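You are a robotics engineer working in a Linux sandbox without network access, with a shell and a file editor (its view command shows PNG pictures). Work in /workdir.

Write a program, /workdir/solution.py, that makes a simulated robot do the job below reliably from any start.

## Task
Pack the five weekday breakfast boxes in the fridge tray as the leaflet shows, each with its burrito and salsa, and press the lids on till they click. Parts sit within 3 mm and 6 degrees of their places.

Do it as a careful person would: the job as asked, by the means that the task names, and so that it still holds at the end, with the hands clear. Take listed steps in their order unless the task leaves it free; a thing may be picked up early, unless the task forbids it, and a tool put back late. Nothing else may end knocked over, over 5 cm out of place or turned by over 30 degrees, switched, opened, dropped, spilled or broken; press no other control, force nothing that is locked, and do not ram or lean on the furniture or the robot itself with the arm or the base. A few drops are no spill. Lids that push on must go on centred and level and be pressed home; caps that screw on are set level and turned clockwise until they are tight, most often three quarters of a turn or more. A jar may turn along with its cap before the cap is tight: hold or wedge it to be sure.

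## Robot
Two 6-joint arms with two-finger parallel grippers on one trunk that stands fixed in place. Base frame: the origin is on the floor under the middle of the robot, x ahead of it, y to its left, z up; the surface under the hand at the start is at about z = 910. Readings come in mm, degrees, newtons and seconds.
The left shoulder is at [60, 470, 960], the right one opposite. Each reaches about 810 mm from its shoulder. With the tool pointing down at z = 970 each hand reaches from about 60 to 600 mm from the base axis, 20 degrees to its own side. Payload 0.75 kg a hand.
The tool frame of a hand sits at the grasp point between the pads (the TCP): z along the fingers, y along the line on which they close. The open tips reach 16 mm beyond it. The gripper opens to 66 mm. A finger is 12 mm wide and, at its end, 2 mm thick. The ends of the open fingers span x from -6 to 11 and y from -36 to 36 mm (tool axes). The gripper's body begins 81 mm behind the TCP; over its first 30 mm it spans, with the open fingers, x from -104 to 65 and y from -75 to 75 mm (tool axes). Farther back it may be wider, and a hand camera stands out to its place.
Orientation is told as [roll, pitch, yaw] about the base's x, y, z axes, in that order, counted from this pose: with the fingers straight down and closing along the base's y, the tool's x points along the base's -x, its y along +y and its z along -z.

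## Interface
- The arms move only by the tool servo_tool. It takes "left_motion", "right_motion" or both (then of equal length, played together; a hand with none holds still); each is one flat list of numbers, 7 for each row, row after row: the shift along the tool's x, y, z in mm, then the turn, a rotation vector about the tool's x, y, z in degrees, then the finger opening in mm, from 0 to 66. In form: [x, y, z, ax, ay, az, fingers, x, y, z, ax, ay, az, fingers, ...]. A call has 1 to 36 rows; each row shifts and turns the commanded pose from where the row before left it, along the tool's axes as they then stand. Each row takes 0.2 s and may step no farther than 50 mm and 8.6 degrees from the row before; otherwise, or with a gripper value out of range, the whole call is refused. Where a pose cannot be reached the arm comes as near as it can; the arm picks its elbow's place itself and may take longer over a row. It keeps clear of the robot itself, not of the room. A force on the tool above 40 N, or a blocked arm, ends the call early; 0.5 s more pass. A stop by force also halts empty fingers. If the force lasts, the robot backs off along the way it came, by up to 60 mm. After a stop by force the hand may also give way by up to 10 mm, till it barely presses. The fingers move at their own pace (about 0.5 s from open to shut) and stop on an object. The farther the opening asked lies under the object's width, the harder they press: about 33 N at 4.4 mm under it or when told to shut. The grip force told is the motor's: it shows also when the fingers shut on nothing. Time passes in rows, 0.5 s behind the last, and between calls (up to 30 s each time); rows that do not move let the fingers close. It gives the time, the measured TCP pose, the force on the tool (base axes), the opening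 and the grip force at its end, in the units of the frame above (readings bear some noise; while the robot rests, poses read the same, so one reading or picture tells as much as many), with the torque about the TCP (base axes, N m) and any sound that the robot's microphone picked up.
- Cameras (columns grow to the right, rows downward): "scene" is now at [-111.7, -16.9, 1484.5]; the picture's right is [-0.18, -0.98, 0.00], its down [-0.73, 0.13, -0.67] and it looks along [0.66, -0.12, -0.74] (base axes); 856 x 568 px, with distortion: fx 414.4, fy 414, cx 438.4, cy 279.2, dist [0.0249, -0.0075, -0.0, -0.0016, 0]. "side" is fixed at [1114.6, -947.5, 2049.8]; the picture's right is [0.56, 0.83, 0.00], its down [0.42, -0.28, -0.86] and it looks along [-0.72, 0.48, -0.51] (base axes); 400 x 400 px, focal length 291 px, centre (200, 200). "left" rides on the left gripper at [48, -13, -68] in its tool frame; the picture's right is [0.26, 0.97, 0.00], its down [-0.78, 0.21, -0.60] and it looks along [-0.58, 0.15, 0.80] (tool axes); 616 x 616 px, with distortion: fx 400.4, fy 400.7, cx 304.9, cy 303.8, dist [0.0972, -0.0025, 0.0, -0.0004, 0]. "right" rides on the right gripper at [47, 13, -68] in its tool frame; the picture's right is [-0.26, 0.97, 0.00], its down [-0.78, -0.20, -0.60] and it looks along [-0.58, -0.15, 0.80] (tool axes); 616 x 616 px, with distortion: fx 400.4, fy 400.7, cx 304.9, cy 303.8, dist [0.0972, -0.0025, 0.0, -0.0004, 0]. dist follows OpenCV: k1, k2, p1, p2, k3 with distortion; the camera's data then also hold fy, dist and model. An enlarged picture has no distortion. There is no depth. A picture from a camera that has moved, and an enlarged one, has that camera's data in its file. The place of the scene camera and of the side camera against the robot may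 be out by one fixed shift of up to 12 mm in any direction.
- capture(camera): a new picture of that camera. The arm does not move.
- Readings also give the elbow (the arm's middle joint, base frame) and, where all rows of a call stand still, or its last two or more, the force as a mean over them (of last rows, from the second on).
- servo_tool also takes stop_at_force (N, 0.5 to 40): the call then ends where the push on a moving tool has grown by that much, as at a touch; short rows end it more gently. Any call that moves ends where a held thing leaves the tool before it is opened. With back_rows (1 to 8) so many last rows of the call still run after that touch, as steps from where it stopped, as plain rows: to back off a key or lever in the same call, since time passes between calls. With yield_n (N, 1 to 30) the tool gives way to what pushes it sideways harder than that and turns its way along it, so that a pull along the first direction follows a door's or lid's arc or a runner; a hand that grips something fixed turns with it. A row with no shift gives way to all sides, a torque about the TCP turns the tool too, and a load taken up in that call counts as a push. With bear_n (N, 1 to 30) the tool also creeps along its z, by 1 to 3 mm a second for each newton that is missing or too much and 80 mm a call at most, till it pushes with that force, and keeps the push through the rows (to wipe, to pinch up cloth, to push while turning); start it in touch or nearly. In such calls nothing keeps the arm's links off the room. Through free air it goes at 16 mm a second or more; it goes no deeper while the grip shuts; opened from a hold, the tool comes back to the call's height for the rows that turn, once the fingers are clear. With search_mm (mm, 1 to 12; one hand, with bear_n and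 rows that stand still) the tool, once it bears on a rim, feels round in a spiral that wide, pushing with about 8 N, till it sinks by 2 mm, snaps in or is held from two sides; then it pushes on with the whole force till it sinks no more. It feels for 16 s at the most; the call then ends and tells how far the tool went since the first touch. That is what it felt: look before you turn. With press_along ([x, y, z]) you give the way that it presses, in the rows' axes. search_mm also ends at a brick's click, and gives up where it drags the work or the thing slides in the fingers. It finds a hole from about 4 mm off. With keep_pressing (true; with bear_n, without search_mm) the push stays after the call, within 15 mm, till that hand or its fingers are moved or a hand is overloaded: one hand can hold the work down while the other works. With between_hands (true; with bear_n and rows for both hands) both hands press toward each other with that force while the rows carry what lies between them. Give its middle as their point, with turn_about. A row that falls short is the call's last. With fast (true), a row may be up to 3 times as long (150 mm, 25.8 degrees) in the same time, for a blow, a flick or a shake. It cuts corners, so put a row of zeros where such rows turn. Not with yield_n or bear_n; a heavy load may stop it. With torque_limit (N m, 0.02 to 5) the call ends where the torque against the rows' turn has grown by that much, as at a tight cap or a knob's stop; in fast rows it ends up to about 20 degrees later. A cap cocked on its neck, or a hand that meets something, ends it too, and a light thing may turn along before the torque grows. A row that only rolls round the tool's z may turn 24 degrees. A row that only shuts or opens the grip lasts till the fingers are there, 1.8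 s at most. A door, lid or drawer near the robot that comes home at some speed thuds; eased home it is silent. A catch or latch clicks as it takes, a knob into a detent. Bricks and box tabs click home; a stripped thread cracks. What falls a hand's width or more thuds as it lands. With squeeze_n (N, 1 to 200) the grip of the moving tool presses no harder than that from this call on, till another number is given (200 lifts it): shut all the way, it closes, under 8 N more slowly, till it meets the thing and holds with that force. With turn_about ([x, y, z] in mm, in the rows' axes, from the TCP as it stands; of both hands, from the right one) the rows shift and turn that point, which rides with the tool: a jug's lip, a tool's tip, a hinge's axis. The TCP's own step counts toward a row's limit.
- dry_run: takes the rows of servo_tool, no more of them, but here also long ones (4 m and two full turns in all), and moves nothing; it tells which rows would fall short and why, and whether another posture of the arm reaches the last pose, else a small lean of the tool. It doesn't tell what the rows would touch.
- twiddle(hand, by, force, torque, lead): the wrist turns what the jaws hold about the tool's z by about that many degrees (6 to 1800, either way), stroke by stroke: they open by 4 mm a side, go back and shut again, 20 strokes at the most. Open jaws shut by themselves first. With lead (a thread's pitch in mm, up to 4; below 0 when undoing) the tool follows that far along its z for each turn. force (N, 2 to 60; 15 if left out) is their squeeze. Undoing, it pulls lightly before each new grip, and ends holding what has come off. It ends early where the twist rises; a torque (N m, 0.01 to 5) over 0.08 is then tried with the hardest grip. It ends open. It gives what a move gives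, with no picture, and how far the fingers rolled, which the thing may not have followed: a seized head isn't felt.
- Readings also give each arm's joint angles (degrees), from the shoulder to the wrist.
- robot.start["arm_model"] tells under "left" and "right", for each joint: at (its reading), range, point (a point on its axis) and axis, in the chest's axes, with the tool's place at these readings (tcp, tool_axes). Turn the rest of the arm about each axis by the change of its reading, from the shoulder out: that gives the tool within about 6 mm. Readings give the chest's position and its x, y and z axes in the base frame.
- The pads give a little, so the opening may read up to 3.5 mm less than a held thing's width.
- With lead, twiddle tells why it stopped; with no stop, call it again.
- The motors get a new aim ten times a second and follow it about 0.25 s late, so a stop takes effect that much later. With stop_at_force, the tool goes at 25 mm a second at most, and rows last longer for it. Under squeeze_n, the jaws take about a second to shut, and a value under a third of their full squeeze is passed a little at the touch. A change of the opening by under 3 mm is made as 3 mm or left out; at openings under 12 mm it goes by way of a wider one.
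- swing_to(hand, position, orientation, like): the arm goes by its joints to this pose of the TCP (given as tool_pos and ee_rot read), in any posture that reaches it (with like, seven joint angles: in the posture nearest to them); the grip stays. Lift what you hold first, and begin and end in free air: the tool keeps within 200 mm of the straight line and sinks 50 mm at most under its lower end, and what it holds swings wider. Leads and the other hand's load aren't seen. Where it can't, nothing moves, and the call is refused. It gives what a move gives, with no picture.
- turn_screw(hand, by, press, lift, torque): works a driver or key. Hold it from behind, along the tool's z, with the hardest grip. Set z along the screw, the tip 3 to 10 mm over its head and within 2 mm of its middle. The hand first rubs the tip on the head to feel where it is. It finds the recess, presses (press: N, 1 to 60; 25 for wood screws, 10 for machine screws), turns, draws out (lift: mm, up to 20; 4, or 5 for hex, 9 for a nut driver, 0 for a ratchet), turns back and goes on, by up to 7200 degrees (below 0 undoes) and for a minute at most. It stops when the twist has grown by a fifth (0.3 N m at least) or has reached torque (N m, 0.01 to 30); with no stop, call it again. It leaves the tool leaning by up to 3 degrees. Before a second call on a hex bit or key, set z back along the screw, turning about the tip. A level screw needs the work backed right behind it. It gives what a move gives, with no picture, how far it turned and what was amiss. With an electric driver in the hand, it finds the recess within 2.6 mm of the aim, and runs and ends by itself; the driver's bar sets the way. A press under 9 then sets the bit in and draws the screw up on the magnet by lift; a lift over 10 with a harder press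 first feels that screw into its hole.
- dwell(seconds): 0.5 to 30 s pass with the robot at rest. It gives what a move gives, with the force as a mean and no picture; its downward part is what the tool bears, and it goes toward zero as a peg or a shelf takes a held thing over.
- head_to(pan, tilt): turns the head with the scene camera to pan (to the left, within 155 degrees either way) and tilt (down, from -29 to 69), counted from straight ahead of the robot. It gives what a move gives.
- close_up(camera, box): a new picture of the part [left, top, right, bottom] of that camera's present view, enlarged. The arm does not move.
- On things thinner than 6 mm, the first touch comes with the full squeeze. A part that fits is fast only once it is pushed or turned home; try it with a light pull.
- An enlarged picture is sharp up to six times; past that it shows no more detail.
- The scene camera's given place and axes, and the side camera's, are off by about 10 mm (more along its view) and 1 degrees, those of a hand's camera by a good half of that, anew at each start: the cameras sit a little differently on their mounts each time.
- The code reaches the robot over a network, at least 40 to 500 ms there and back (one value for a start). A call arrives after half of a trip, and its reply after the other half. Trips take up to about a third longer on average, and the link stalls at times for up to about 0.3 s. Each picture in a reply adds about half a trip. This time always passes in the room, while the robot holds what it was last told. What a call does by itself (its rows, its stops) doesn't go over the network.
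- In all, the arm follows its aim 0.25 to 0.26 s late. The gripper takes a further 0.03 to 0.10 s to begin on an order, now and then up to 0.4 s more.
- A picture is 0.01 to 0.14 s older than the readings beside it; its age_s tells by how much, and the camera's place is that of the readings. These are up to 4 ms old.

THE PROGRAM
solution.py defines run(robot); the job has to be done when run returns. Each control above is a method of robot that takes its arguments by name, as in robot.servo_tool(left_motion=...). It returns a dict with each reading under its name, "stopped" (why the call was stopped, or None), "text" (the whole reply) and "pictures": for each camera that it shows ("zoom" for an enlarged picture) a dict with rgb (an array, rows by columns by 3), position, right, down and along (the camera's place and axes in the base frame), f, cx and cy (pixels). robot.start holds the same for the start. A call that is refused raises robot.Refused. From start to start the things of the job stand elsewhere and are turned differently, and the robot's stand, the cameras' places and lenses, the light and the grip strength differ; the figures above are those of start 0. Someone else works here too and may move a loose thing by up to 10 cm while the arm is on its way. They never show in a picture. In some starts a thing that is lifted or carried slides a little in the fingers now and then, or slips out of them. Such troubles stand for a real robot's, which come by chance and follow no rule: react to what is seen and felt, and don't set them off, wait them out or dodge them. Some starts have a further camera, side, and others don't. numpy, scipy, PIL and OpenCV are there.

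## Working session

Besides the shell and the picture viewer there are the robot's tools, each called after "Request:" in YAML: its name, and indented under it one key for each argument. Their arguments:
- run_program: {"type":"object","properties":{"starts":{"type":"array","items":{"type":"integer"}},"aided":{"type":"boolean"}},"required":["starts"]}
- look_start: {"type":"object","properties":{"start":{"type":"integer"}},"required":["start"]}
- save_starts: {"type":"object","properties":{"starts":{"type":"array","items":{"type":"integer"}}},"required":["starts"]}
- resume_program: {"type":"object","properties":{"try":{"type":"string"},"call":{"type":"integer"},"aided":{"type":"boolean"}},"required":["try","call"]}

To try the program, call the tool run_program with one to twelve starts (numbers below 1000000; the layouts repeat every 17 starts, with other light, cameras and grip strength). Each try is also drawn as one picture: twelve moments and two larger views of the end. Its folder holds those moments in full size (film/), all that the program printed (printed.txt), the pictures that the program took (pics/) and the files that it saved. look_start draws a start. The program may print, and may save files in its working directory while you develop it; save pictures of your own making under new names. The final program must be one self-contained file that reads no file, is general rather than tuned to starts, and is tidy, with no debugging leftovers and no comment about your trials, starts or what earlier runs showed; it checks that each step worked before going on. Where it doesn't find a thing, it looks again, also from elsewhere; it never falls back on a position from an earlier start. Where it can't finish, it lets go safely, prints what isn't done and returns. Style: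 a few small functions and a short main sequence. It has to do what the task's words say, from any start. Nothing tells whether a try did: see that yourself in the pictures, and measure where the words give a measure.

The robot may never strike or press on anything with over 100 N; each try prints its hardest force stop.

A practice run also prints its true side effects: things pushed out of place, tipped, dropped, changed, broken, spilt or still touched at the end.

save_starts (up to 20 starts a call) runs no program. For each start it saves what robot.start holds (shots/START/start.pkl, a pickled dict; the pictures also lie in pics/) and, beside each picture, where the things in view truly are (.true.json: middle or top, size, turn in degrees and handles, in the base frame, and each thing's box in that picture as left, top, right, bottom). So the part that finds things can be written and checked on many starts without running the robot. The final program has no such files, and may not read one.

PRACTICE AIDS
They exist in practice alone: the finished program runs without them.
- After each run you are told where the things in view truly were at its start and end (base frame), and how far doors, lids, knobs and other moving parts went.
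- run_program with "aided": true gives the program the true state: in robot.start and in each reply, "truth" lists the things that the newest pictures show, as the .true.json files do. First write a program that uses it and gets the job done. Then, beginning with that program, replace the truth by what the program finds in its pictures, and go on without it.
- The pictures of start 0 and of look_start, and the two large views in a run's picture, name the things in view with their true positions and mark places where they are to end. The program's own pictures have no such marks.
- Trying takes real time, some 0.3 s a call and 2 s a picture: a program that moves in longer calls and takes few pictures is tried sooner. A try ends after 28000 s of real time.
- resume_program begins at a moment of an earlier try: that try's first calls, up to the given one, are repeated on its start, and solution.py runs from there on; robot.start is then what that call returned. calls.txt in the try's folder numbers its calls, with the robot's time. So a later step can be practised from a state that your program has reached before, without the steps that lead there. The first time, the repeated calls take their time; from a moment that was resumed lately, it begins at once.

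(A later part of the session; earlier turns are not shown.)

```bash
cd /workdir; cat p/a_kin.py p/b_model.py
```

```text
"""Packs five breakfast boxes into the fridge tray: boxes, burritos, salsas, then the lids.

The hand cameras find every part and, in the same filter, calibrate the arms. A planner picks
grasps and hand-over places within reach, and every move is checked in a picture afterwards.
Lengths are in mm and angles in degrees. A part's frame lies in the middle of its underside,
with x along its length (in a box: toward the burrito's compartment) and z up.
"""
from contextlib import suppress
from functools import cache
from itertools import product

import cv2
import numpy as np
from scipy.spatial.transform import Rotation

# The leaflet, Monday to Friday.
DAYS = ['MON', 'TUE', 'WED', 'THU', 'FRI']
LEAFLET = {'box': ['red', 'orange', 'yellow', 'green', 'blue'],
           'burrito': ['red', 'green', 'red', 'green', 'red'],
           'cup': ['red', 'red', 'green', 'green', 'red'],
           'lid': ['clear'] * 5}

TABLE = 910.0
SIDE = {'left': 1, 'right': -1}
inv = np.linalg.inv
norm = np.linalg.norm


# ---------------------------------------------------------------- poses and kinematics

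def turn(axis, angle):
    """Rotation matrices about axis 0, 1 or 2, for one angle or an array of them."""
    c, s = np.cos(np.radians(angle)), np.sin(np.radians(angle))
    R = np.zeros(np.shape(angle) + (3, 3))
    i, j = (axis + 1) % 3, (axis + 2) % 3
    R[..., axis, axis], R[..., i, i], R[..., j, j], R[..., j, i], R[..., i, j] = 1, c, c, s, -s
    return R


def pose(position, R=np.eye(3)):
    T = np.zeros(np.broadcast_shapes(np.shape(position)[:-1], R.shape[:-2]) + (4, 4))
    T[..., :3, :3], T[..., :3, 3], T[..., 3, 3] = R, position, 1
    return T


def twist(v):
    return pose(v[:3], cv2.Rodrigues(np.radians(v[3:]))[0])


def untwist(T):
    return np.r_[T[:3, 3], Rotation.from_matrix(T[:3, :3]).as_rotvec(degrees=True)]


def apply(T, points):
    return points @ np.swapaxes(T[..., :3, :3], -1, -2) + T[..., None, :3, 3]


def raised(T, height):
    return pose([0, 0, height]) @ T


def heading(T):
    return np.degrees(np.arctan2(T[1, 0], T[0, 0]))


def wrap(angle, period=360):
    return (angle + period / 2) % period - period / 2


DOWN = np.diag([-1.0, 1.0, -1.0])
FLANGE = turn(1, -90) @ DOWN
UPPER_ARM, FOREARM, HAND = np.array([60.0, 0, 300]), 300.0, 199.7


def shoulder(hand):
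    return np.array([60.0, 470 * SIDE[hand], 960])


def chain(hand, q):
    """The tool's pose at joint angles q, with the joints' axes and points on them."""
    s = SIDE[hand]
    links = [(2, -s, 0, np.zeros(3)), (1, 1, 0, UPPER_ARM), (1, 1, -90, [FOREARM, 0, 0]),
             (0, -s, 0, np.zeros(3)), (1, 1, 0, np.zeros(3)), (0, -s, 0, [HAND, 0, 0])]
    R, p, axes, points = np.eye(3), shoulder(hand), [], []
    for angle, (axis, sense, zero, link) in zip(q, links):
        axes.append(sense * R[:, axis])
        points.append(p)
        R = R @ turn(axis, sense * angle + zero)
        p = p + R @ link
    return pose(p, R @ FLANGE), np.array(axes), np.array(points)


def forward(hand, q):
    return chain(hand, q)[0]


def wrist(hand, T):
    return T[..., :3, 3] - HAND * T[..., :3, 2] - shoulder(hand)


def inverse(hand, T):
    """Joint angles (elbow up) for one pose or many; out of reach, the arm is stretched."""
    s, w, upper = SIDE[hand], wrist(hand, T), norm(UPPER_ARM)
    d = np.minimum(norm(w, axis=-1), upper + FOREARM - 0.01)
    azimuth = np.degrees(np.arctan2(w[..., 1], w[..., 0]))
    rise = np.degrees(np.arctan2(w[..., 2], np.hypot(w[..., 0], w[..., 1])))
    a = np.degrees(np.arccos((upper ** 2 + d ** 2 - FOREARM ** 2) / (2 * upper * d)))
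    b = np.degrees(np.arccos((FOREARM ** 2 + d ** 2 - upper ** 2) / (2 * FOREARM * d)))
    lift = np.degrees(np.arctan2(UPPER_ARM[2], UPPER_ARM[0])) - rise - a
    M = np.swapaxes(turn(2, azimuth) @ turn(1, b - rise), -1, -2) @ T[..., :3, :3] @ FLANGE.T
    angles = np.degrees([-s * np.arctan2(M[..., 1, 0], -M[..., 2, 0]), np.arccos(M[..., 0, 0].clip(-1, 1)),
                         -s * np.arctan2(M[..., 0, 1], M[..., 0, 2])])
    return np.stack([-s * azimuth, lift, b - rise + 90 - lift, *angles], -1)


def attitude(yaw, tilt, roll=0):
    """A tool pointing down, its camera toward yaw, and its tip tilted that way too."""
    return turn(2, yaw) @ turn(0, roll) @ turn(1, -np.asarray(tilt)) @ np.diag([1.0, -1, -1])


def joints(reply, hand):
    """The joint readings, averaged with those that the tool's reading implies."""
    q = np.delete(reply[hand + '_joint angles'], 2)
    R = Rotation.from_euler('xyz', reply[hand + '_ee_rot'], degrees=True).as_matrix() @ DOWN
    return q + wrap(inverse(hand, pose(reply[hand + '_tool_pos'], R)) - q).clip(-0.1, 0.1) / 2


# ---------------------------------------------------------------- the parts and their edges

# Weights of red, green and blue that make a part stand out from its surroundings.
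HUES = {'red': (1, -.5, -.5), 'orange': (1, -.1, -.9), 'yellow': (.55, .45, -1), 'green': (-.7, 1.4, -.7),
        'blue': (-.8, -.2, 1), 'clear': (-4, 0, 4), 'bright': (1, 1, 1), 'dark': (-.3, -.3, -.3)}
# Half length, half width and height.
SIZE = {'tray': (103.5, 215, 15), 'box': (83, 29, 32), 'burrito': (51, 20.6, 42.3), 'cup': (21.3, 21.3, 40),
        'lid': (86.5, 32.5, 28)}
# Outlines: a core's half length and width, and how far the wall stands out from it at each height.
OUTLINE = {'box': ((77, 23), [(3.1, 0), (5.95, 31)]),
           'cup': ((0, 0), [(21.2, 35), (21.3, 39.8)]),
           'lid': ((77, 23), [(8.5, 0), (9.55, 9), (5.45, 26.9)])}
PITCH, LABELS, DIVIDER, BAND = 86.0, (-99.5, -78.4), -31.0, 16.7


def line(start, end, inward, hue, count):
    """Edge samples: rows of point, direction, the side where the hue is stronger, and the hue."""
    start, end = np.array(start, float), np.array(end, float)
    points = start + (np.arange(count)[:, None] + .5) / count * (end - start)
    return np.hstack([points, np.tile([*(end - start), *inward, *HUES[hue]], (count, 1))])


def finger_edges(opening):
    edges = []
    for s in (1, -1):
        a, b, c, d, e = [(x, s * (opening / 2 + y), z) for x, y, z in [
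            (7.4, -.17, 16.2), (-2.3, -.17, 16.2), (7.4, 2.3, 16.2), (13.8, 15.5, -15), (-22.5, 5.5, -40)]]
        edges += [line(a, b, (0, s, 0), 'dark', 6), line(c, d, (-1, 0, 0), 'dark', 16),
                  line(b, e, (0, s, 0), 'dark', 20)]
    return np.vstack(edges)


def tray_edges(eye):
    edges = [line((101.9, -212, 15), (101.9, 212, 15), (-1, 0, 0), 'dark', 40)]
    edges += [line((-100, s * 214.8, 15), (100, s * 214.8, 15), (0, -s, 0), 'dark', 20)
              for s in (1, -1) if s * eye[1] < 214]
    for day, hue in enumerate(LEAFLET['box']):
        y = (2 - day) * PITCH
        edges.append(line((93.6, y - 28, 15), (93.6, y + 28, 15), (1, 0, 0), 'bright', 8))
        for s, x in zip((1, -1), LABELS):
            edges += [line((x, y - 27, 15.5), (x, y + 27, 15.5), (s, 0, 0), hue, 12),
                      line((-97, y + s * 29.07, 15.5), (-81, y + s * 29.07, 15.5), (0, -s, 0), hue, 6),
                      line((-71, y + s * 31, 15), (89, y + s * 31, 15), (0, s, 0), 'bright', 16)]
    return np.vstack(edges)


def outline_edges(kind, hue, eye):
    """The silhouette of a box, cup or lid, as seen from the point eye of its own frame."""
    (length, width), profile = OUTLINE[kind]
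    if length:
        sides = [(x, s * width, 0, s) for s in (1, -1) for x in np.linspace(-length, length, 32)]
        ends = [(s * length, y, s, 0) for s in (1, -1) for y in np.linspace(-width, width, 16)]
        core, out = np.hsplit(np.array(sides + ends), 2)
    else:
        out = turn(2, np.arange(0, 360, 7.5))[:, :2, 0]
        core = 0 * out
    offset, height = np.array(profile).T
    spread = (((core - eye[:2]) * out).sum(1)[:, None] + offset) / np.maximum(eye[2] - height, 1)
    ring, zero = spread.argmax(1), 0 * out[:, 0]
    return np.c_[core + offset[ring, None] * out, height[ring], out[:, 1], -out[:, 0], zero, -out, zero,
                 np.tile(HUES[hue], (len(out), 1))]


def burrito_edges(hue, eye):
    """The outline of the tape round a burrito, whose section is a well-rounded square."""
    a = np.radians(np.arange(-178, 180, 4))
    radius = (abs(np.sin(a)) ** 2.73 + abs(np.cos(a)) ** 2.73) ** (-1 / 2.73)
    y, z = 20.6 * radius * np.sin(a), 21.2 + 21.1 * radius * np.cos(a)
    spread = (y - eye[1]) / np.maximum(eye[2] - z, 1)
    first, last = spread.argmin(), spread.argmax()
    sides = [line((-15, y[i], z[i]), (15, y[i], z[i]), (0, -y[i], 21 - z[i]), hue, 14) for i in (first, last)]
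    return np.vstack(sides + [[s * BAND, y[i], z[i], 0, y[i + 1] - y[i - 1], z[i + 1] - z[i - 1], -s, 0, 0, *HUES[hue]]
                              for s in (1, -1) for i in range(first + 4, last - 3, 2)])


def part_edges(kind, hue, eye):
    if kind == 'tray':
        return tray_edges(eye)
    if kind == 'burrito':
        return burrito_edges(hue, eye)
    divider = [line((DIVIDER + s * 1.55, -22, 27.7), (DIVIDER + s * 1.55, 22, 27.7), (-s, 0, 0), 'bright', 10)
               for s in (1, -1) if kind == 'box' and s * (eye[0] - DIVIDER) < 10]
    return np.vstack([outline_edges(kind, hue, eye)] + divider)
```

```bash
cd /workdir; cat p/c_view.py p/d_world.py
```

```text
# ---------------------------------------------------------------- measuring in a picture

def sample(image, uv, method=cv2.INTER_LINEAR):
    uv = uv.astype(np.float32)
    return cv2.remap(image, uv[..., 0], uv[..., 1], method)


class View:
    """A picture from a hand camera, with the arm's readings beside it."""

    def __init__(self, shot, reply, hand):
        self.lens = shot['pictures'][hand]
        self.hand, self.q, self.opening = hand, joints(reply, hand), reply[hand + '_opening']
        self.rgb = cv2.GaussianBlur(self.lens['rgb'].astype(np.float32), (0, 0), 0.7)
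        self.free = np.pad(np.ones(np.subtract(self.rgb.shape[:2], 12), np.uint8), 6)
        self.slopes = {}

    def project(self, points):
        """Pixels of points in the camera's frame; those beside or behind it land far outside."""
        lens, (k1, k2, p1, p2, k3) = self.lens, self.lens['dist']
        depth = np.maximum(points[..., 2], norm(points[..., :2], axis=-1) / 3 + 1e-6)
        x, y = points[..., 0] / depth, points[..., 1] / depth
        r = np.minimum(x * x + y * y, 1.5)
        radial = 1 + r * (k1 + r * (k2 + r * k3))
        return np.stack([lens['f'] * (x * radial + 2 * p1 * x * y + p2 * (r + 2 * x * x)) + lens['cx'],
                         lens['fy'] * (y * radial + 2 * p2 * x * y + p1 * (r + 2 * y * y)) + lens['cy']], -1)

    def hide(self, mask, points, margin):
        """Clears the convex hull of points in the camera's frame from a mask."""
        hull = cv2.convexHull(self.project(points).round().astype(np.int32))
        cv2.fillConvexPoly(mask, hull, 0)
        cv2.polylines(mask, [hull], True, 0, 2 * margin + 1)

    def hide_fingers(self, tool):
        blade = [(7.4, -.2, 16.2), (-2.3, -.2, 16.2), (7.4, 2.3, 16.2), (18, 24, -35), (-22.5, 5.5, -40),
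                 (-36, 7, -70), (-20, 30, -60)]
        root = [(x, y, z) for x, z in ((15, -27), (18, -60), (-20, -60)) for y in (8, 50)]
        for corners, s in product((blade, root), (1, -1)):
            self.hide(self.free, apply(tool, np.add(corners, [0, self.opening / 2, 0]) * [1, s, 1]), 7)
        self.slopes = {}

    def slope(self, blur):
        """The colour gradients along columns and rows, relative to the brightness."""
        if blur not in self.slopes:
            weight = cv2.GaussianBlur(self.free.astype(np.float32), (0, 0), blur)[..., None] + 1e-6
            smooth = cv2.GaussianBlur(self.rgb * self.free[..., None], (0, 0), blur) / weight
            scale = blur / 8 * self.free[..., None] / (smooth.mean(2, keepdims=True) + 15)
            self.slopes[blur] = [cv2.Sobel(smooth, -1, *order) * scale for order in ((1, 0), (0, 1))]
        return self.slopes[blur]

    def trace(self, edges, T):
        """Where edge samples lie in the picture, their outward normals, and how a twist moves them."""
        points = edges[:, :3]
        steps = [edges[:, 3:6] / norm(edges[:, 3:6], axis=1)[:, None], edges[:, 6:9]]
        steps += [0 * points + e for e in np.eye(3)] + [np.radians(np.cross(e, points)) for e in np.eye(3)]
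        uv = self.project(apply(T, points))
        moves = (self.project(apply(T, points + 0.01 * np.array(steps))) - uv) / 0.01
        normal = moves[0][:, ::-1] * [1, -1] / (norm(moves[0], axis=1)[:, None] + 1e-9)
        normal *= -np.sign((normal * moves[1]).sum(1))[:, None]
        return uv, normal, moves[2:].transpose(1, 2, 0)

    def shows(self, uv):
        column, row = uv.round().clip(0, len(self.free) - 1).astype(int).T
        return self.free[row, column] > 0

    def contrast(self, uv, normal, hues, reach):
        """How much each hue falls off outward, at each pixel within reach along the normals."""
        across = uv[:, None] + np.arange(-reach - 1, reach + 2)[:, None] * normal[:, None]
        along = normal[:, None, ::-1] * [1, -1]
        strip = sum(sample(self.rgb, across + k * along) for k in (-5, -3, -1, 1, 3, 5)) / 6
        level = (strip * hues[:, None]).sum(2)
        return (level[:, :-2] - level[:, 2:]) / (strip.mean((1, 2))[:, None] + 15)

    def nearest_edges(self, uv, normal, hues, reach):
        """The shift along each normal to the likeliest edge; NaN where there is none."""
        c = self.contrast(uv, normal, hues, reach)
        left, middle, right = c[:, :-2], c[:, 1:-1], c[:, 2:]
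        shifts = np.arange(1 - reach, reach)
        merit = middle * ((middle >= left) & (middle > right) & (middle > .05)) * np.exp(-(shifts / reach) ** 2)
        at = np.arange(len(c)), merit.argmax(1)
        fine = (left[at] - right[at]) / np.minimum(left[at] - 2 * middle[at] + right[at], -1e-6) / 2
        shift = shifts[at[1]] + fine.clip(-.5, .5)
        return np.where((merit[at] > 0) & self.shows(uv + shift[:, None] * normal), shift, np.nan)


def search_edges(view, edges, T, spread):
    """The twist, drawn from the covariance spread, that lays the edges best on the picture."""
    uv, normal, motion = view.trace(edges, T)
    near = np.flatnonzero((abs(uv - 308) < 340).all(1))
    near = near[::len(near) // 100 + 1]
    best, root = np.zeros(6), np.linalg.cholesky(spread)
    if len(near) == 0:
        return best
    uv, normal, motion, hues = uv[near], normal[near], motion[near], edges[near, 9:]
    pixels = np.median(norm(motion @ root, axis=(1, 2)))
    for blur, scale in ((5, 1.4), (3, .45), (2, .15)):
        if pixels * scale < blur / 2:
            continue
        draws = best + scale * np.random.default_rng(0).normal(size=(3000, 6)) @ root.T
        draws[0] = best
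        at = uv + np.einsum('nij,dj->dni', motion, draws, optimize=True)
        fall = -sum(np.einsum('dnc,nc->dn', sample(slope, at, cv2.INTER_NEAREST), hues * normal[:, [i]])
                    for i, slope in enumerate(view.slope(blur)))
        score = fall.clip(0, .12).mean(1) - 3e-4 * (np.linalg.solve(root, draws.T) ** 2).sum(0)
        best = draws[score.argmax()]
    return best


class Fit:
    """A pose fitted to a picture: T in the camera's frame, and how well the picture supports it."""

    def __init__(self, view, model, T, spread, grain):
        """model(T) gives the edges seen at a pose, which are soft by grain mm; spread is the covariance about T."""
        prior, stiffness = T, np.pad(inv(spread), (0, 1)) + np.diag([0] * 6 + [4])
        self.T, self.seen, self.match = T @ twist(search_edges(view, model(T), T, spread)), 0, 0
        for reach in (8, 5, 4):
            edges = model(self.T)
            uv, normal, motion = view.trace(edges, self.T)
            keep = view.shows(uv)
            self.seen = keep.sum()
            if self.seen < 10:
                self.match = 0
                return
            pixels = np.maximum(grain * view.lens['f'] / apply(self.T, edges[keep, :3])[:, 2:], 1)
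            shift = view.nearest_edges(uv[keep], normal[keep] * pixels, edges[keep, 9:], reach)
            found, shift = np.isfinite(shift), np.nan_to_num(shift)
            # The last column lets all edges swell or shrink a little, as blur makes them do.
            A = np.c_[np.einsum('ni,nij->nj', normal[keep] / pixels, motion[keep]), np.ones(self.seen)]
            offset, step = np.r_[untwist(inv(prior) @ self.T), 0], np.zeros(7)
            for scale in (reach / 2, reach / 4, reach / 4, reach / 5):
                weight = 2 * found / (1 + ((shift - A @ step) / scale) ** 2) ** 2
                step = np.linalg.solve(A.T * weight @ A + stiffness, A.T * weight @ shift - stiffness @ offset)
            self.T = self.T @ twist(step[:6])
        residual = shift - A @ step
        self.edges, self.good = edges[keep], found & (abs(residual) < 1.5)
        self.match, self.share = self.good.mean(), self.seen / len(edges)
        ends = self.good[abs(self.edges[:, 6]) == 1]
        if len(ends) >= 8 and ends.mean() < .3:     # long sides alone also fit a part that has slid along them
            self.match = min(self.match, .35)
        H = A.T * weight @ A
        self.information = H[:6, :6] - np.outer(H[:6, 6], H[6, :6]) / (H[6, 6] + 4)
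        self.pull = A[:, :6].T * weight @ residual


# ---------------------------------------------------------------- what is known of arms and parts

MOUNT = {hand: pose([47.5, -12.6 * s, -67.9], Rotation.from_matrix(
    [[.2558 * s, -.776, -.5766], [.9667, .2053 * s, .1527 * s], [0, -.5965, .8026]]).as_matrix())
    for hand, s in SIDE.items()}
# An arm's errors, as standard deviations: of its joint readings, of its shoulder's place, of its
# camera's mount, and a passing error of its tool.
ARM_DOUBT = np.array([[1, .4, .5, 3, 2, 2], [4, 3, 1.5, .25, .25, .01], [4, 4, 4, .4, .4, .4],
                      [.5, .5, .5, .12, .12, .12]])
MODEL_DOUBT = np.array([.2, .2, .5, .25, .25, .1])
GRAIN = {'burrito': .7}       # the edge of its tape is soft


def resting(shift, yaw):
    """The doubt about a part that stands on something."""
    return np.array([shift, shift, .3, .2, .2, yaw])


class Part:
    def __init__(self, kind, hue, index):
        self.kind, self.hue, self.index = kind, hue, index
        self.base = None      # its pose when last set: in the room, or in the tool of the hand that holds it
        self.hand = None
        self.last = None      # where it was when it went astray
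        self.day = None       # the day whose place it fills
        self.clicked = False
        self.tries = 0        # how often it was set in its place, or sought, in vain

    def __str__(self):
        return f'{self.hue} {self.kind}'


class World:
    """A Kalman filter over the errors of both arms and the poses of all parts."""

    def __init__(self):
        names = [('tray', 'grey')] + [(kind, hue) for kind, hues in LEAFLET.items() for hue in hues]
        self.parts = [Part(kind, hue, 48 + 6 * i + np.arange(6)) for i, (kind, hue) in enumerate(names)]
        self.tray = self.parts[0]
        self.arm = dict(zip(SIDE, np.arange(48).reshape(2, 4, 6)))
        self.x = np.zeros(48 + 6 * len(names))
        self.P = np.diag(np.r_[ARM_DOUBT.flat, ARM_DOUBT.flat, np.ones(6 * len(names))] ** 2)
        self.last_q = {hand: np.zeros(6) for hand in SIDE}
        self.leaflet = (-260, 260)
        self.clicks = 0
        self.failed = []      # the grasps that came to nothing since the last good one

    def known(self):
        return [part for part in self.parts if part.base is not None]

    def standing(self):
        return [part for part in self.known() if part.hand is None]

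    def filled(self, kind, day):
        return next((part for part in self.parts if (part.kind, part.day) == (kind, day)), None)

    def put(self, part, T, doubt, hand=None):
        part.base, part.hand = T, hand
        self.x[part.index] = self.P[part.index] = self.P[:, part.index] = 0
        self.loosen(part, doubt)

    def lose(self, part, near):
        part.last = pose([*near[:2, 3], TABLE])
        part.base = part.hand = part.day = None

    def loosen(self, part, doubt):
        """Allows for a move of the part: doubt is per axis, or a root of the covariance."""
        root = np.diag(doubt) if np.ndim(doubt) == 1 else doubt
        self.P[np.ix_(part.index, part.index)] += root @ root.T

    def pose(self, part):
        return part.base @ twist(self.x[part.index])

    def errors(self, hand):
        offsets, foot, _, passing = self.x[self.arm[hand]]
        return offsets, pose(shoulder(hand)) @ twist(foot) @ pose(-shoulder(hand)), twist(passing)

    def tool(self, hand, q):
        """Where the tool truly is when the joints read q."""
        offsets, foot, passing = self.errors(hand)
        return foot @ forward(hand, q + offsets) @ passing

    def aim(self, hand, T):
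        """What the joints read when the tool truly is at T."""
        offsets, foot, passing = self.errors(hand)
        return wrap(inverse(hand, inv(foot) @ T @ inv(passing)) - offsets)

    def wrist(self, hand, T):
        return wrist(hand, inv(self.errors(hand)[1]) @ T)

    def mount(self, hand):
        return MOUNT[hand] @ twist(self.x[self.arm[hand][2]])

    def camera(self, view):
        return self.tool(view.hand, view.q) @ self.mount(view.hand)

    def relative(self, view, part):
        """The pose of a part (None: the tool) in the camera's frame."""
        if part is None:
            return inv(self.mount(view.hand))
        return inv(self.mount(view.hand) if part.hand else self.camera(view)) @ self.pose(part)

    def jacobian(self, view, part):
        back, J = inv(self.relative(view, part)), np.zeros((6, len(self.x)))
        for i in np.r_[self.arm[view.hand].flat, part.index if part else []].astype(int):
            self.x[i] += 1e-3
            D = back @ self.relative(view, part) * 1e3
            self.x[i] -= 1e-3
            J[:, i] = *D[:3, 3], *np.degrees([D[2, 1], D[0, 2], D[1, 0]])
        return J

    def arrive(self, view):
        """Lets the tool's passing error fade with the way that the arm has come."""
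        passing = self.arm[view.hand][3]
        keep = np.exp(-norm(view.q - self.last_q[view.hand]) / 40)
        self.x[passing] *= keep
        self.P[passing] *= keep
        self.P[:, passing] *= keep
        self.P[passing, passing] += (1 - keep ** 2) * ARM_DOUBT[3] ** 2
        self.last_q[view.hand] = view.q

    def unhidden(self, view, part, edges, T):
        """Leaves out the edges that other parts hide."""
        points, keep = apply(T, edges[:, :3]), np.ones(len(edges), bool)
        if part.kind == 'box' and part.hand is None and self.pose(part)[2, 3] > TABLE + 3:
            keep = edges[:, 2] > 0
        for other in self.known():
            if other in (part, self.tray) or other.hand not in (None, view.hand):
                continue
            back = inv(self.relative(view, other))
            eye, ends = back[:3, 3], apply(back, points)
            high = np.add(SIZE[other.kind], [1, 1, 0])
            bounds = (np.array([high * [-1, -1, 0], high])[:, None] - eye) / (ends - eye + 1e-9)
            enter, leave = bounds.min(0).max(1), bounds.max(0).min(1)
            keep &= (enter > leave) | (enter > 1) | (leave < 0)
        return edges[keep]

    def spread(self, view, part):
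        """The covariance of the part's pose as this camera sees it."""
        J = self.jacobian(view, part)
        return J @ self.P @ J.T

    def fit(self, view, part):
        def model(T):
            if part is None:
                return finger_edges(view.opening)
            edges = part_edges(part.kind, part.hue, inv(T)[:3, 3])
            if part.kind == 'lid' and part.hand:      # it gives in the grip
                edges[:, 1] *= min(view.opening / 57.2, 1)
            return self.unhidden(view, part, edges, T)
        spread = self.spread(view, part) + np.diag(MODEL_DOUBT ** 2)
        return Fit(view, model, self.relative(view, part), spread, GRAIN.get(part and part.kind, 0))

    def absorb(self, view, part, fit):
        soften = inv(np.eye(6) + fit.information * MODEL_DOUBT ** 2)
        information, start = soften @ fit.information, self.x.copy()
        for _ in range(2):
            J = self.jacobian(view, part)
            surprise = untwist(inv(self.relative(view, part)) @ fit.T) + J @ (self.x - start)
            gain = self.P @ J.T @ inv(np.eye(6) + information @ J @ self.P @ J.T)
            self.x = start + gain @ (information @ surprise + soften @ fit.pull)
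        self.P = self.P - gain @ information @ J @ self.P
        self.P = (self.P + self.P.T) / 2
```

```bash
cd /workdir; cat p/e_find.py p/f_plan.py
```

```text
# ---------------------------------------------------------------- finding parts

HUE_RANGE = {'red': (-12, 13), 'orange': (14, 34), 'yellow': (37, 62), 'green': (105, 150), 'blue': (211, 232)}
# The coloured patch of each kind: half length, half width and the height at which to look for it.
PATCH = {'tray': (10.6, 29, 15), 'box': (83, 29, 18), 'burrito': (BAND, 21, 33), 'cup': (18, 18, 38),
         'lid': (86, 32, 14)}
LEANING = {'box': (4, 4), 'burrito': (1, 6), 'cup': (1, 1), 'lid': (3, 3)}     # roll and pitch on other things
CELL = 2.0
COUNTER = (255, 870)


def corners(kind):
    length, width, height = SIZE[kind]
    return np.array([(x, y, z) for x in (length, -length) for y in (width, -width) for z in (0, height)])


def colour_map(view, hue):
    angle, saturation, value = cv2.split(cv2.cvtColor(view.rgb, cv2.COLOR_RGB2HSV))
    if hue == 'clear':
        blueness = 8 * (view.rgb[..., 2] - view.rgb[..., 0]) / (view.rgb.mean(2) + 15)
        return np.where(saturation < .35, blueness, np.median(blueness[saturation < .35]))
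    low, high = HUE_RANGE[hue]
    return ((saturation - .33) / .12).clip(0, 1) * ((angle - low) % 360 < high - low) * (value > 20)


def patches(world, view, kind, hue, mask):
    """Where a patch of this kind and hue stands out in a plan view of the picture, best first."""
    length, width, height = PATCH[kind]
    camera, n = world.camera(view), 321
    axis = camera[:3, 2]
    centre = camera[:3, 3] + axis * (camera[2, 3] - TABLE - height) / max(-axis[2], .7)
    steps = (np.arange(n) - n // 2) * CELL
    grid = np.stack(np.broadcast_arrays(centre[0] + steps, centre[1] + steps[:, None], TABLE + height), -1)
    uv = view.project(apply(inv(camera), grid))
    seen = sample(mask, uv, cv2.INTER_NEAREST).astype(np.float32)
    plan = np.dstack([sample(colour_map(view, hue), uv) * seen, seen])
    if hue != 'clear' and plan[..., 0].sum() * CELL ** 2 < length * width:
        return []
    best, yaws = np.zeros((n, n), np.float32), np.zeros((n, n))
    for yaw in [0] if kind == 'cup' else range(0, 180, 5):
        M = cv2.getRotationMatrix2D((n // 2, n // 2), yaw, 1)
        turned = cv2.warpAffine(plan, M, (n, n))
        sizes = [tuple(2 * round((half + rim) / CELL) + 1 for half in (length, width)) for rim in (-1, 3, 11)]
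        inner, gap, outer = [cv2.boxFilter(turned, -1, size, normalize=False) for size in sizes]
        ring, share = outer - gap, inner[..., 1] / np.prod(sizes[0])
        score = (inner[..., 0] / (inner[..., 1] + 10) - ring[..., 0] / (ring[..., 1] + 10)) * share ** .5
        score = cv2.warpAffine(score * (share > .5), M, (n, n), flags=cv2.WARP_INVERSE_MAP | cv2.INTER_LINEAR)
        yaws[score > best], best = yaw, np.maximum(score, best)
    found, best = [], best * (grid[..., 0] > COUNTER[0])
    while best.max() > .3 and len(found) < 6:
        at = np.unravel_index(best.argmax(), best.shape)
        found.append(pose([*grid[at][:2], TABLE], turn(2, yaws[at])))
        local = abs(apply(inv(found[-1]), grid))
        best[(local[..., 0] < length + 15) & (local[..., 1] < width + 15)] = 0
    return found


def tray_guesses(world, view, mask):
    """Tray poses from pairs of day labels."""
    labels = [(day, T[:3, 3]) for day, hue in enumerate(LEAFLET['box'])
              for T in patches(world, view, 'tray', hue, mask)[:2]]
    for first, a in labels:
        for second, b in labels:
            if second > first and abs(norm(a - b) / (second - first) / PITCH - 1) < .1:
                R = turn(2, np.degrees(np.arctan2(*(a - b)[1::-1])) - 90)
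                middle = [np.mean(LABELS), (2 - (first + second) / 2) * PITCH, 0]
                yield pose((a + b) / 2 - R @ middle, R), resting(4, 4)


def foil(view, fit):
    """How much both ends of a supposed burrito look like crinkled foil."""
    x, y = np.meshgrid(np.arange(25, 44, 1.5), np.arange(-13, 14, 1.5))
    scores = []
    for s in (1, -1):
        uv = view.project(apply(fit.T, np.stack([s * x, y, 21 + np.sqrt(21 ** 2 - y * y)], -1)))
        if view.shows(uv.reshape(-1, 2)).mean() > .9:
            rgb = sample(view.rgb, uv)
            grey = rgb.min(2) > .6 * rgb.max(2)
            scores.append((abs(np.diff(np.log(rgb.mean(2) + 15), axis=1)) * grey[:, 1:]).mean())
    return min(scores, default=0)


def saturation(view, fit):
    """How strongly coloured the inside of a supposed lid is."""
    uv = view.project(apply(fit.T, hull_points('lid') * [.8, .6, 0] + [0, 0, 14]))
    rgb = sample(view.rgb, uv[None, view.shows(uv)])[0] + 5
    return np.median(1 - rgb.min(1) / rgb.max(1))


def merit(view, part, fit):
    """How well a fit shows this part; zero if it does not."""
    if fit.match < .72 or fit.share < (.25 if part.kind == 'tray' else .55):
        return 0
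    if part.kind == 'burrito':
        return fit.match + 5 * foil(view, fit)
    if part.kind == 'lid' and saturation(view, fit) > .3:
        return 0
    if part.kind in ('box', 'lid'):
        divider = fit.edges[:, 9:].min(1) > 0
        sides = [fit.good[(fit.edges[:, axis] == s) & ~divider] for axis in (6, 7) for s in (1, -1)]
        shown = [side.mean() for side in sides if len(side) >= 6]
        if len(shown) < 3 or min(shown) < .4 or (part.kind == 'box' and fit.good[divider].sum() < 7):
            return 0
    return fit.good.sum()


def adopt(world, view, part, guesses):
    """Takes the best of some guessed poses as the part's, if the picture bears it out."""
    best = (0,)
    for T, doubt in guesses:
        world.put(part, T, doubt)
        fit = world.fit(view, part)
        best = max(best, (merit(view, part, fit), T, doubt, fit), key=lambda entry: entry[0])
    part.base = None
    if best[0]:
        world.put(part, best[1], best[2] + resting(100, 30))
        world.absorb(view, part, best[3])


def part_guesses(world, view, kind, T):
    """Poses for a patch at T, with their doubts: on the counter, or, if it has fallen there, on other things."""
    eye = world.camera(view)[:3, 3]
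    for height, yaw in product((0, 7, 15, 26, 37, 48), {'box': (0, 180), 'burrito': (0, 90)}.get(kind, (0,))):
        shift = (eye - T[:3, 3]) * [1, 1, 0] * height / (eye[2] - TABLE - PATCH[kind][2]) + [0, 0, height]
        guess = pose(shift) @ T @ pose([0, 0, 0], turn(2, yaw))
        tops = [world.pose(other)[2, 3] + SIZE[other.kind][2] - TABLE for other in beneath(world, kind, guess, -2.5)]
        if height == 0:
            yield guess, resting(4, 4)
        elif height < max(tops, default=0) + 5:
            yield guess, np.array([4, 4, 4, *LEANING[kind], 4])


def unexplained(world, view, kind, hue):
    """A mask of the picture without the known things that look like this part."""
    mask = view.free.copy()
    for other in world.known():
        if other.hand not in (None, view.hand):
            continue
        T = world.relative(view, other)
        if other.hue == hue or other.hand or kind in ('tray', 'lid'):
            view.hide(mask, apply(T, corners(other.kind)), 0)
        elif other is world.tray:
            y = (2 - LEAFLET['box'].index(hue)) * PITCH
            view.hide(mask, apply(T, np.array(list(product(LABELS, (y - 29, y + 29), [15])))), 2)
    return mask


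def discover(world, view):
    """Looks in a picture for the parts whose place is unknown."""
    if world.tray.base is None:
        adopt(world, view, world.tray, tray_guesses(world, view, unexplained(world, view, 'tray', None)))
    for kind, hue in dict.fromkeys((part.kind, part.hue) for part in world.parts[1:] if part.base is None):
        if kind == 'lid' and world.tray.base is None:         # its empty pockets look like lids
            continue
        for T in patches(world, view, kind, hue, unexplained(world, view, kind, hue)):
            missing = [p for p in world.parts if (p.kind, p.hue) == (kind, hue) and p.base is None]
            if missing:
                adopt(world, view, missing[0], list(part_guesses(world, view, kind, T)))


def track(world, view, part, leeway=None):
    """Updates a part from a picture, allowing for a move by leeway; gives the fit, None if too little shows."""
    uv = view.project(apply(world.relative(view, part), corners(part.kind)))
    if (uv.max(0) < 0).any() or (uv.min(0) > 616).any():
        return None
    fit = world.fit(view, part)
    if fit.seen < 20:
        return None
    if fit.match < .8 and leeway is not None:
        before = world.P.copy()
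        world.loosen(part, leeway)
        moved = world.fit(view, part)
        if moved.match > max(.78, fit.match + .15) and moved.share > (.15 if part.hand else .4):
            fit = moved
        else:
            world.P = before
    if fit.match > (.75 if part.hand else .6):
        world.absorb(view, part, fit)
    elif fit.match < .4 and fit.share > .6 and leeway is not None and not part.hand:
        world.lose(part, world.pose(part))
    return fit


def observe(world, view):
    """Updates the world from one picture, and gives the fits of the standing parts that it shows."""
    world.arrive(view)
    if np.trace(world.spread(view, None)[:3, :3]) > .3:
        fit = world.fit(view, None)
        if fit.match > .85:
            world.absorb(view, None, fit)
    view.hide_fingers(world.relative(view, None))
    fits = {part: track(world, view, part, resting(6, 4) if part.day is None and part is not world.tray else None)
            for part in world.standing() if part.day is None or part.kind == 'box'}
    discover(world, view)
    return {part: fit for part, fit in fits.items() if fit and fit.match > .6}


# ---------------------------------------------------------------- planning grasps

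TIP = np.array([2.5, 0, 16.2])            # the middle between the fingertips, in the tool's frame
REACH = 602.5                             # from the shoulder to the wrist, just short of a straight arm
LOWEST, HIGHEST = np.array([-170, -98, 10, -168, 14, -172]), np.array([170, 64, 165, 168, 121, 172])
OPEN = 66.0
TILTS = (-28, -15, 0, 10, 20, 28, 35, 41, 46, 51, 55)
WIDTH = {'box': 57, 'burrito': 41, 'cup': 42.5, 'lid': 57.5}   # between the fingers
DROP = {'burrito': 4.5}                   # let go this high: the fingers don't fit between it and its box
SEAT = {'box': (0, 0, 0), 'burrito': (25.5, 0, 2.5), 'cup': (-56.5, 0, 2.5), 'lid': (0, 0, 26.5)}   # in a box
SYMMETRY = {'box': [0], 'burrito': [0, 180], 'cup': range(0, 360, 10), 'lid': [0, 180]}
BODY = np.array([(x, y, z) for x in (-35, 35) for y in range(-75, 76, 25) for z in (-81, -110)]
                + [(x, y, z) for x, z in ((65, -62), (65, -85), (45, -55), (-65, -100), (-83, -97), (-101, -94),
                                          (-110, -117)) for y in (-24, 0, 24)]
                + [(x, y, z) for x in (-38, 38) for y in (-35, 35) for z in (-150, -200, -240)], float)


@cache
def hand_points(opening):
    """Points on the hand, and the clearance that each should keep."""
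    fingers = [(x, s * (opening / 2 + y), TIP[2] - d) for d in (0, 3, 6, 9, 12, 16, 20, 25, 32, 42, 56, 75)
               for x in (-2.3 - .36 * d, 7.4 + .2 * d) for y in (.1 * d, 2.3 + .43 * min(d, 50)) for s in (1, -1)]
    points = np.vstack([fingers, BODY])
    return points, np.minimum(.05 * (TIP[2] - points[:, 2]), 5)


def distance(kind, points):
    """How far points in a part's frame lie outside the part."""
    length, width, height = SIZE[kind]
    x, y, z = np.moveaxis(points, -1, 0)
    side = np.hypot(x, y) - width if kind == 'cup' else np.maximum(abs(x) - length, abs(y) - width)
    if kind != 'box':
        return np.maximum(side + 3.5 * (kind == 'lid') * (z > 10), z - height)
    wall = np.maximum(abs(side + 1 + .09 * (height - z).clip(0)) - 1, z - height)
    divider = np.maximum(np.maximum(abs(x - DIVIDER) - 1.5, z - 28), side)
    return np.minimum(np.minimum(wall, divider), np.maximum(side, z - 3))


def leaflet_span(world):
    """Between which y of the tray's frame the leaflet can stand, given the parts beside it."""
    right, left = -260, 260
    for part in world.standing():
        points = apply(inv(world.pose(world.tray)) @ world.pose(part), hull_points(part.kind))
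        for y in points[points[:, 0] > 115, 1]:
            right, left = (right, min(left, y - 8)) if y > 0 else (max(right, y + 8), left)
    return right, left


def room_distance(world, points):
    """How far points keep from the counter, the wall, and the leaflet that leans behind the tray."""
    tray = pose([545, 0, TABLE]) if world.tray.base is None else world.pose(world.tray)
    x, y, z = np.moveaxis(apply(inv(tray), points), -1, 0)
    leaflet = np.maximum(np.maximum((108 + .3 * z - x) * .95, z - 320),
                         np.maximum(y - world.leaflet[1], world.leaflet[0] - y))
    return np.minimum(np.minimum(leaflet, z), COUNTER[1] - points[..., 0])


def clearance(world, points, skip=()):
    """The distance of each point from the nearest thing in the room."""
    least = room_distance(world, points)
    for part in world.standing():
        T = world.pose(part)
        near = (points[..., 2] < T[2, 3] + 70) & (abs(points[..., :2] - T[:2, 3]).max(-1) < max(SIZE[part.kind]) + 50)
        if part not in skip and near.any():
            least[near] = np.minimum(least[near], distance(part.kind, apply(inv(T), points[near])))
    return least


def hull_points(kind):
    """Points round the underside of a part."""
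    length, width, _ = SIZE[kind]
    return np.array([(x, y, 0) for x in np.linspace(-length, length, 9) for y in (-width, 0, width)])


class Grasp:
    """A way to hold a part: T is the tool's pose in the part's frame."""

    def __init__(self, hand, x, y, lowest, yaw, tilt, width, cost, spin=0, way=None):
        R = attitude(yaw, tilt) @ turn(2, spin)
        self.T = pose([x, y, lowest + abs(R[2]) @ [4.85, width / 2, 0]] - R @ TIP, R)
        self.hand, self.width, self.way = hand, width, way
        self.opening = min(width + (18 if width < 10 else 14), OPEN)
        self.cost = cost + (8 - tilt / 10 if tilt < 0 else (abs(tilt - 30) / 20) ** 2)


@cache
def grasps(kind):
    pinches = [(x, y * np.sign(yaw), z, yaw, 3, z / 4) for x in (-81, DIVIDER, 81) for y, z in ((0, 20), (10, 20), (0, 26))
               for yaw in (90, -90) if x != DIVIDER or z == 20]
    pinches += [(x, y, 22, yaw, 3, 7) for x in (-56, 56) for y in (-28, 28) for yaw in (0, 180)]
    spots = {'box': [(x, 0, 18, yaw, WIDTH[kind], (x / 60) ** 2) for x in range(-60, 61, 15) for yaw in (0, 180)] + pinches,
             'burrito': [(3, 0, 25, 0, WIDTH[kind], 0)],
             'cup': [(0, 0, 31.5, 0, WIDTH[kind], 0)],
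             'lid': [(x, 0, 13, skew, WIDTH[kind], (x / 40) ** 2 + abs(skew))
                     for x in (-60, -45, -30, 45, 60) for skew in (0, -4, 4)]}[kind]
    options = [Grasp(hand, x, y, z, yaw, tilt, width, cost)
               for hand in SIDE for x, y, z, yaw, width, cost in spots for tilt in TILTS]
    options = [grasp for grasp in options if distance(kind, apply(grasp.T, hand_points(grasp.opening)[0])).min() > .9]
    if kind == 'burrito':             # in a box, the fingers wedge in beside it and push it to the middle
        for hand, y, tilt in product(SIDE, np.arange(-4.5, 5, 1.5), TILTS):
            options.append(Grasp(hand, 3, y, 25.5, 0, tilt, WIDTH[kind], 12))
            options[-1].opening = 44
    return options


@cache
def presses():
    """Ways to set the shut fingertips on the middle of a lid, the more upright the better."""
    return [Grasp(hand, 0, 0, SIZE['lid'][2], yaw, tilt, 0, tilt / 20)
            for hand in SIDE for yaw in range(0, 180, 10) for tilt in TILTS if tilt >= 0]


@cache
def rakes():
    """Ways to draw a lid nearer: hooked behind its far edge, or, farther off, pushed at its end by one finger."""
    options = []
    for hand, s in product(SIDE, (1, -1)):
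        for tilt, over, skew in product((45, 50, 55, 59, 62), (9, 16), range(-40, 41, 10)):
            depth = (over - 2.5) * np.tan(np.radians(79 - tilt))
            options.append(Grasp(hand, 58 * s, 28.4 + over, 28 - depth, skew - 90, -tilt, 0,
                                 abs(skew) / 20 - min(depth, 7), way=(0, -90, 0)))
        options += [Grasp(hand, 62 * s, -8, 14, skew - 90, -tilt, OPEN - 3, 8 + abs(skew) / 10, 28 * s, (-50 * s, -42, 0))
                    for tilt in (55, 60, 64) for skew in (-10, 0, 10)]
    return [rake for rake in options if distance('lid', apply(rake.T, hand_points(rake.width + 3)[0])).min() > -1.5]


def strain(world, hand, tools):
    """What it costs an arm to bring its tool to these poses; infinite if it can't."""
    q = world.aim(hand, tools)
    w = world.wrist(hand, tools)
    spare = REACH - norm(w, axis=-1)
    play = np.minimum(q - LOWEST, HIGHEST - q).min(-1)
    able = (spare > 0) & (play > 0) & (norm(w[..., :2], axis=-1) > 190)
    return np.where(able, 5 * np.exp(-abs(spare) / 12) + 2 * np.exp(-abs(play) / 3), np.inf)


class Spot:
    """A place for a part, with the cost of each grasp there. picking: the fingers open wide there."""

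    def __init__(self, world, part, T, options, picking, cost=0):
        self.world, self.part, self.T, self.options, self.picking = world, part, T, options, picking
        self.variants = T @ pose([0, 0, 0], turn(2, np.array(SYMMETRY[part.kind])))
        self.tools = self.variants[:, None] @ np.array([grasp.T for grasp in options])
        self.costs, self.checked = np.full(self.tools.shape[:2], float(cost)), False
        for hand in SIDE:
            own = np.array([grasp.hand == hand for grasp in options])
            self.costs[:, own] += strain(world, hand, self.tools[:, own])

    def check(self):
        """Adds the cost of coming near other things."""
        openings = np.array([grasp.opening if self.picking else grasp.width + 3 for grasp in self.options])
        for opening in set(openings):
            which = np.isfinite(self.costs) & (openings == opening)
            points, margin = hand_points(opening)
            points = apply(raised(self.tools[which], 0 if self.picking else DROP.get(self.part.kind, 0)), points)
            slack = (clearance(self.world, points, [self.part]) - margin).min(1)
            self.costs[which] += np.where(slack > -1, 2 * np.exp(-slack.clip(-1) / 2), np.inf)
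        self.checked = True
        return self

    def tool(self, index):
        return self.tools[self.costs[:, index].argmin(), index]


def beneath(world, kind, T, room):
    """The standing things that, seen from above, come nearer than room to a part at T."""
    points = apply(T, hull_points(kind))
    return [other for other in world.standing()
            if distance(other.kind, apply(inv(world.pose(other)), points) * [1, 1, 0]).min() < room]


def is_free(world, part, T):
    points = apply(T, hull_points(part.kind) + [0, 0, 11])
    allowed = {part, world.tray} if T[2, 3] > TABLE + 1 else {part}
    inside = points[:, 0].min() > COUNTER[0] + 8 and abs(points[:, 1]).max() < 530
    return inside and room_distance(world, points).min() > 10 and allowed.issuperset(beneath(world, part.kind, T, 10))


def stages(world, part):
    """Free places where a part can be set down for a new grasp: on the counter, a box also on the tray."""
    step = {'box': 30, 'burrito': 30, 'cup': 360, 'lid': 15}[part.kind]
    yaws = range(0, 360 if part.kind == 'box' else 180, step)
    side = np.sign(world.pose(part)[1, 3]) if part.hand is None else SIDE[part.hand]
    places = [(x, y) for x in (310, 350, 385) for y in range(-120, 121, 40)]
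    places += [(x, side * y) for x in (360, 440, 520, 600) for y in (280, 360, 440)]
    poses = [pose([x, y, TABLE], turn(2, yaw)) for x, y in places for yaw in yaws]
    if part.kind == 'box':
        poses += [world.pose(world.tray) @ pose([x, y, 15], turn(2, s * yaw))
                  for yaw, rows in ((90, (-40, -10)), (60, (-10,)), (120, (-10,))) for s in (1, -1)
                  for x in rows for y in np.arange(-3, 4) * PITCH / 2 if yaw == 90 or y % PITCH == 0]
    return [T for T in poses if is_free(world, part, T)]


def plan(world, part, goal, legs=3):
    """The cheapest way to the goal in up to so many carries: its cost, first grasp and first two spots."""
    options = grasps(part.kind)
    fees = np.array([grasp.cost + 3 * world.failed.count(grasp) + 10 for grasp in options])
    start = Spot(world, part, world.pose(part), options, True).check()
    end = Spot(world, part, goal, options, False).check()
    held, final = start.costs.min(0) + fees, end.costs.min(0)
    if np.isinf(held.min() + final.min()):
        return np.inf, None, None, None
    direct = held + final
    if direct.min() < 22 or legs == 1:
        return direct.min(), options[direct.argmin()], start, end
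    spots = [Spot(world, part, T, options, True) for T in stages(world, part)]
    while True:
        table = np.array([spot.costs.min(0) for spot in spots] + [final + np.inf])
        best, reached, trail = (direct.min(), [direct.argmin()], []), held, []
        for _ in range(legs - 1):
            came_by = (reached + table).argmin(1)
            onward = (reached + table).min(1)[:, None] + table + fees
            trail.append((onward.argmin(0), came_by))
            reached = onward.min(0)
            if (reached + final).min() < best[0]:
                best = ((reached + final).min(), [(reached + final).argmin()], [])
                for left_from, grasp_before in reversed(trail):
                    best[2].insert(0, spots[left_from[best[1][0]]])
                    best[1].insert(0, grasp_before[left_from[best[1][0]]])
        unchecked = [spot for spot in best[2] if not spot.checked]
        if not unchecked:
            return best[0], options[best[1][0]], start, (best[2] + [end])[0]
        for spot in unchecked:
            spot.check()


def seats(world, kind, day):
    """Where a part belongs on this day, going by the tray's pocket and by the box that stands in it."""
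    pocket = world.pose(world.tray) @ pose([8.3, (2 - day) * PITCH, 6])
    box = pocket if kind == 'box' else world.pose(world.filled('box', day))
    return [T @ pose(SEAT[kind]) for T in (box if kind == 'lid' else pocket, box)]


def goal_pose(world, kind, day):
    return between(*seats(world, kind, day), .5)
```

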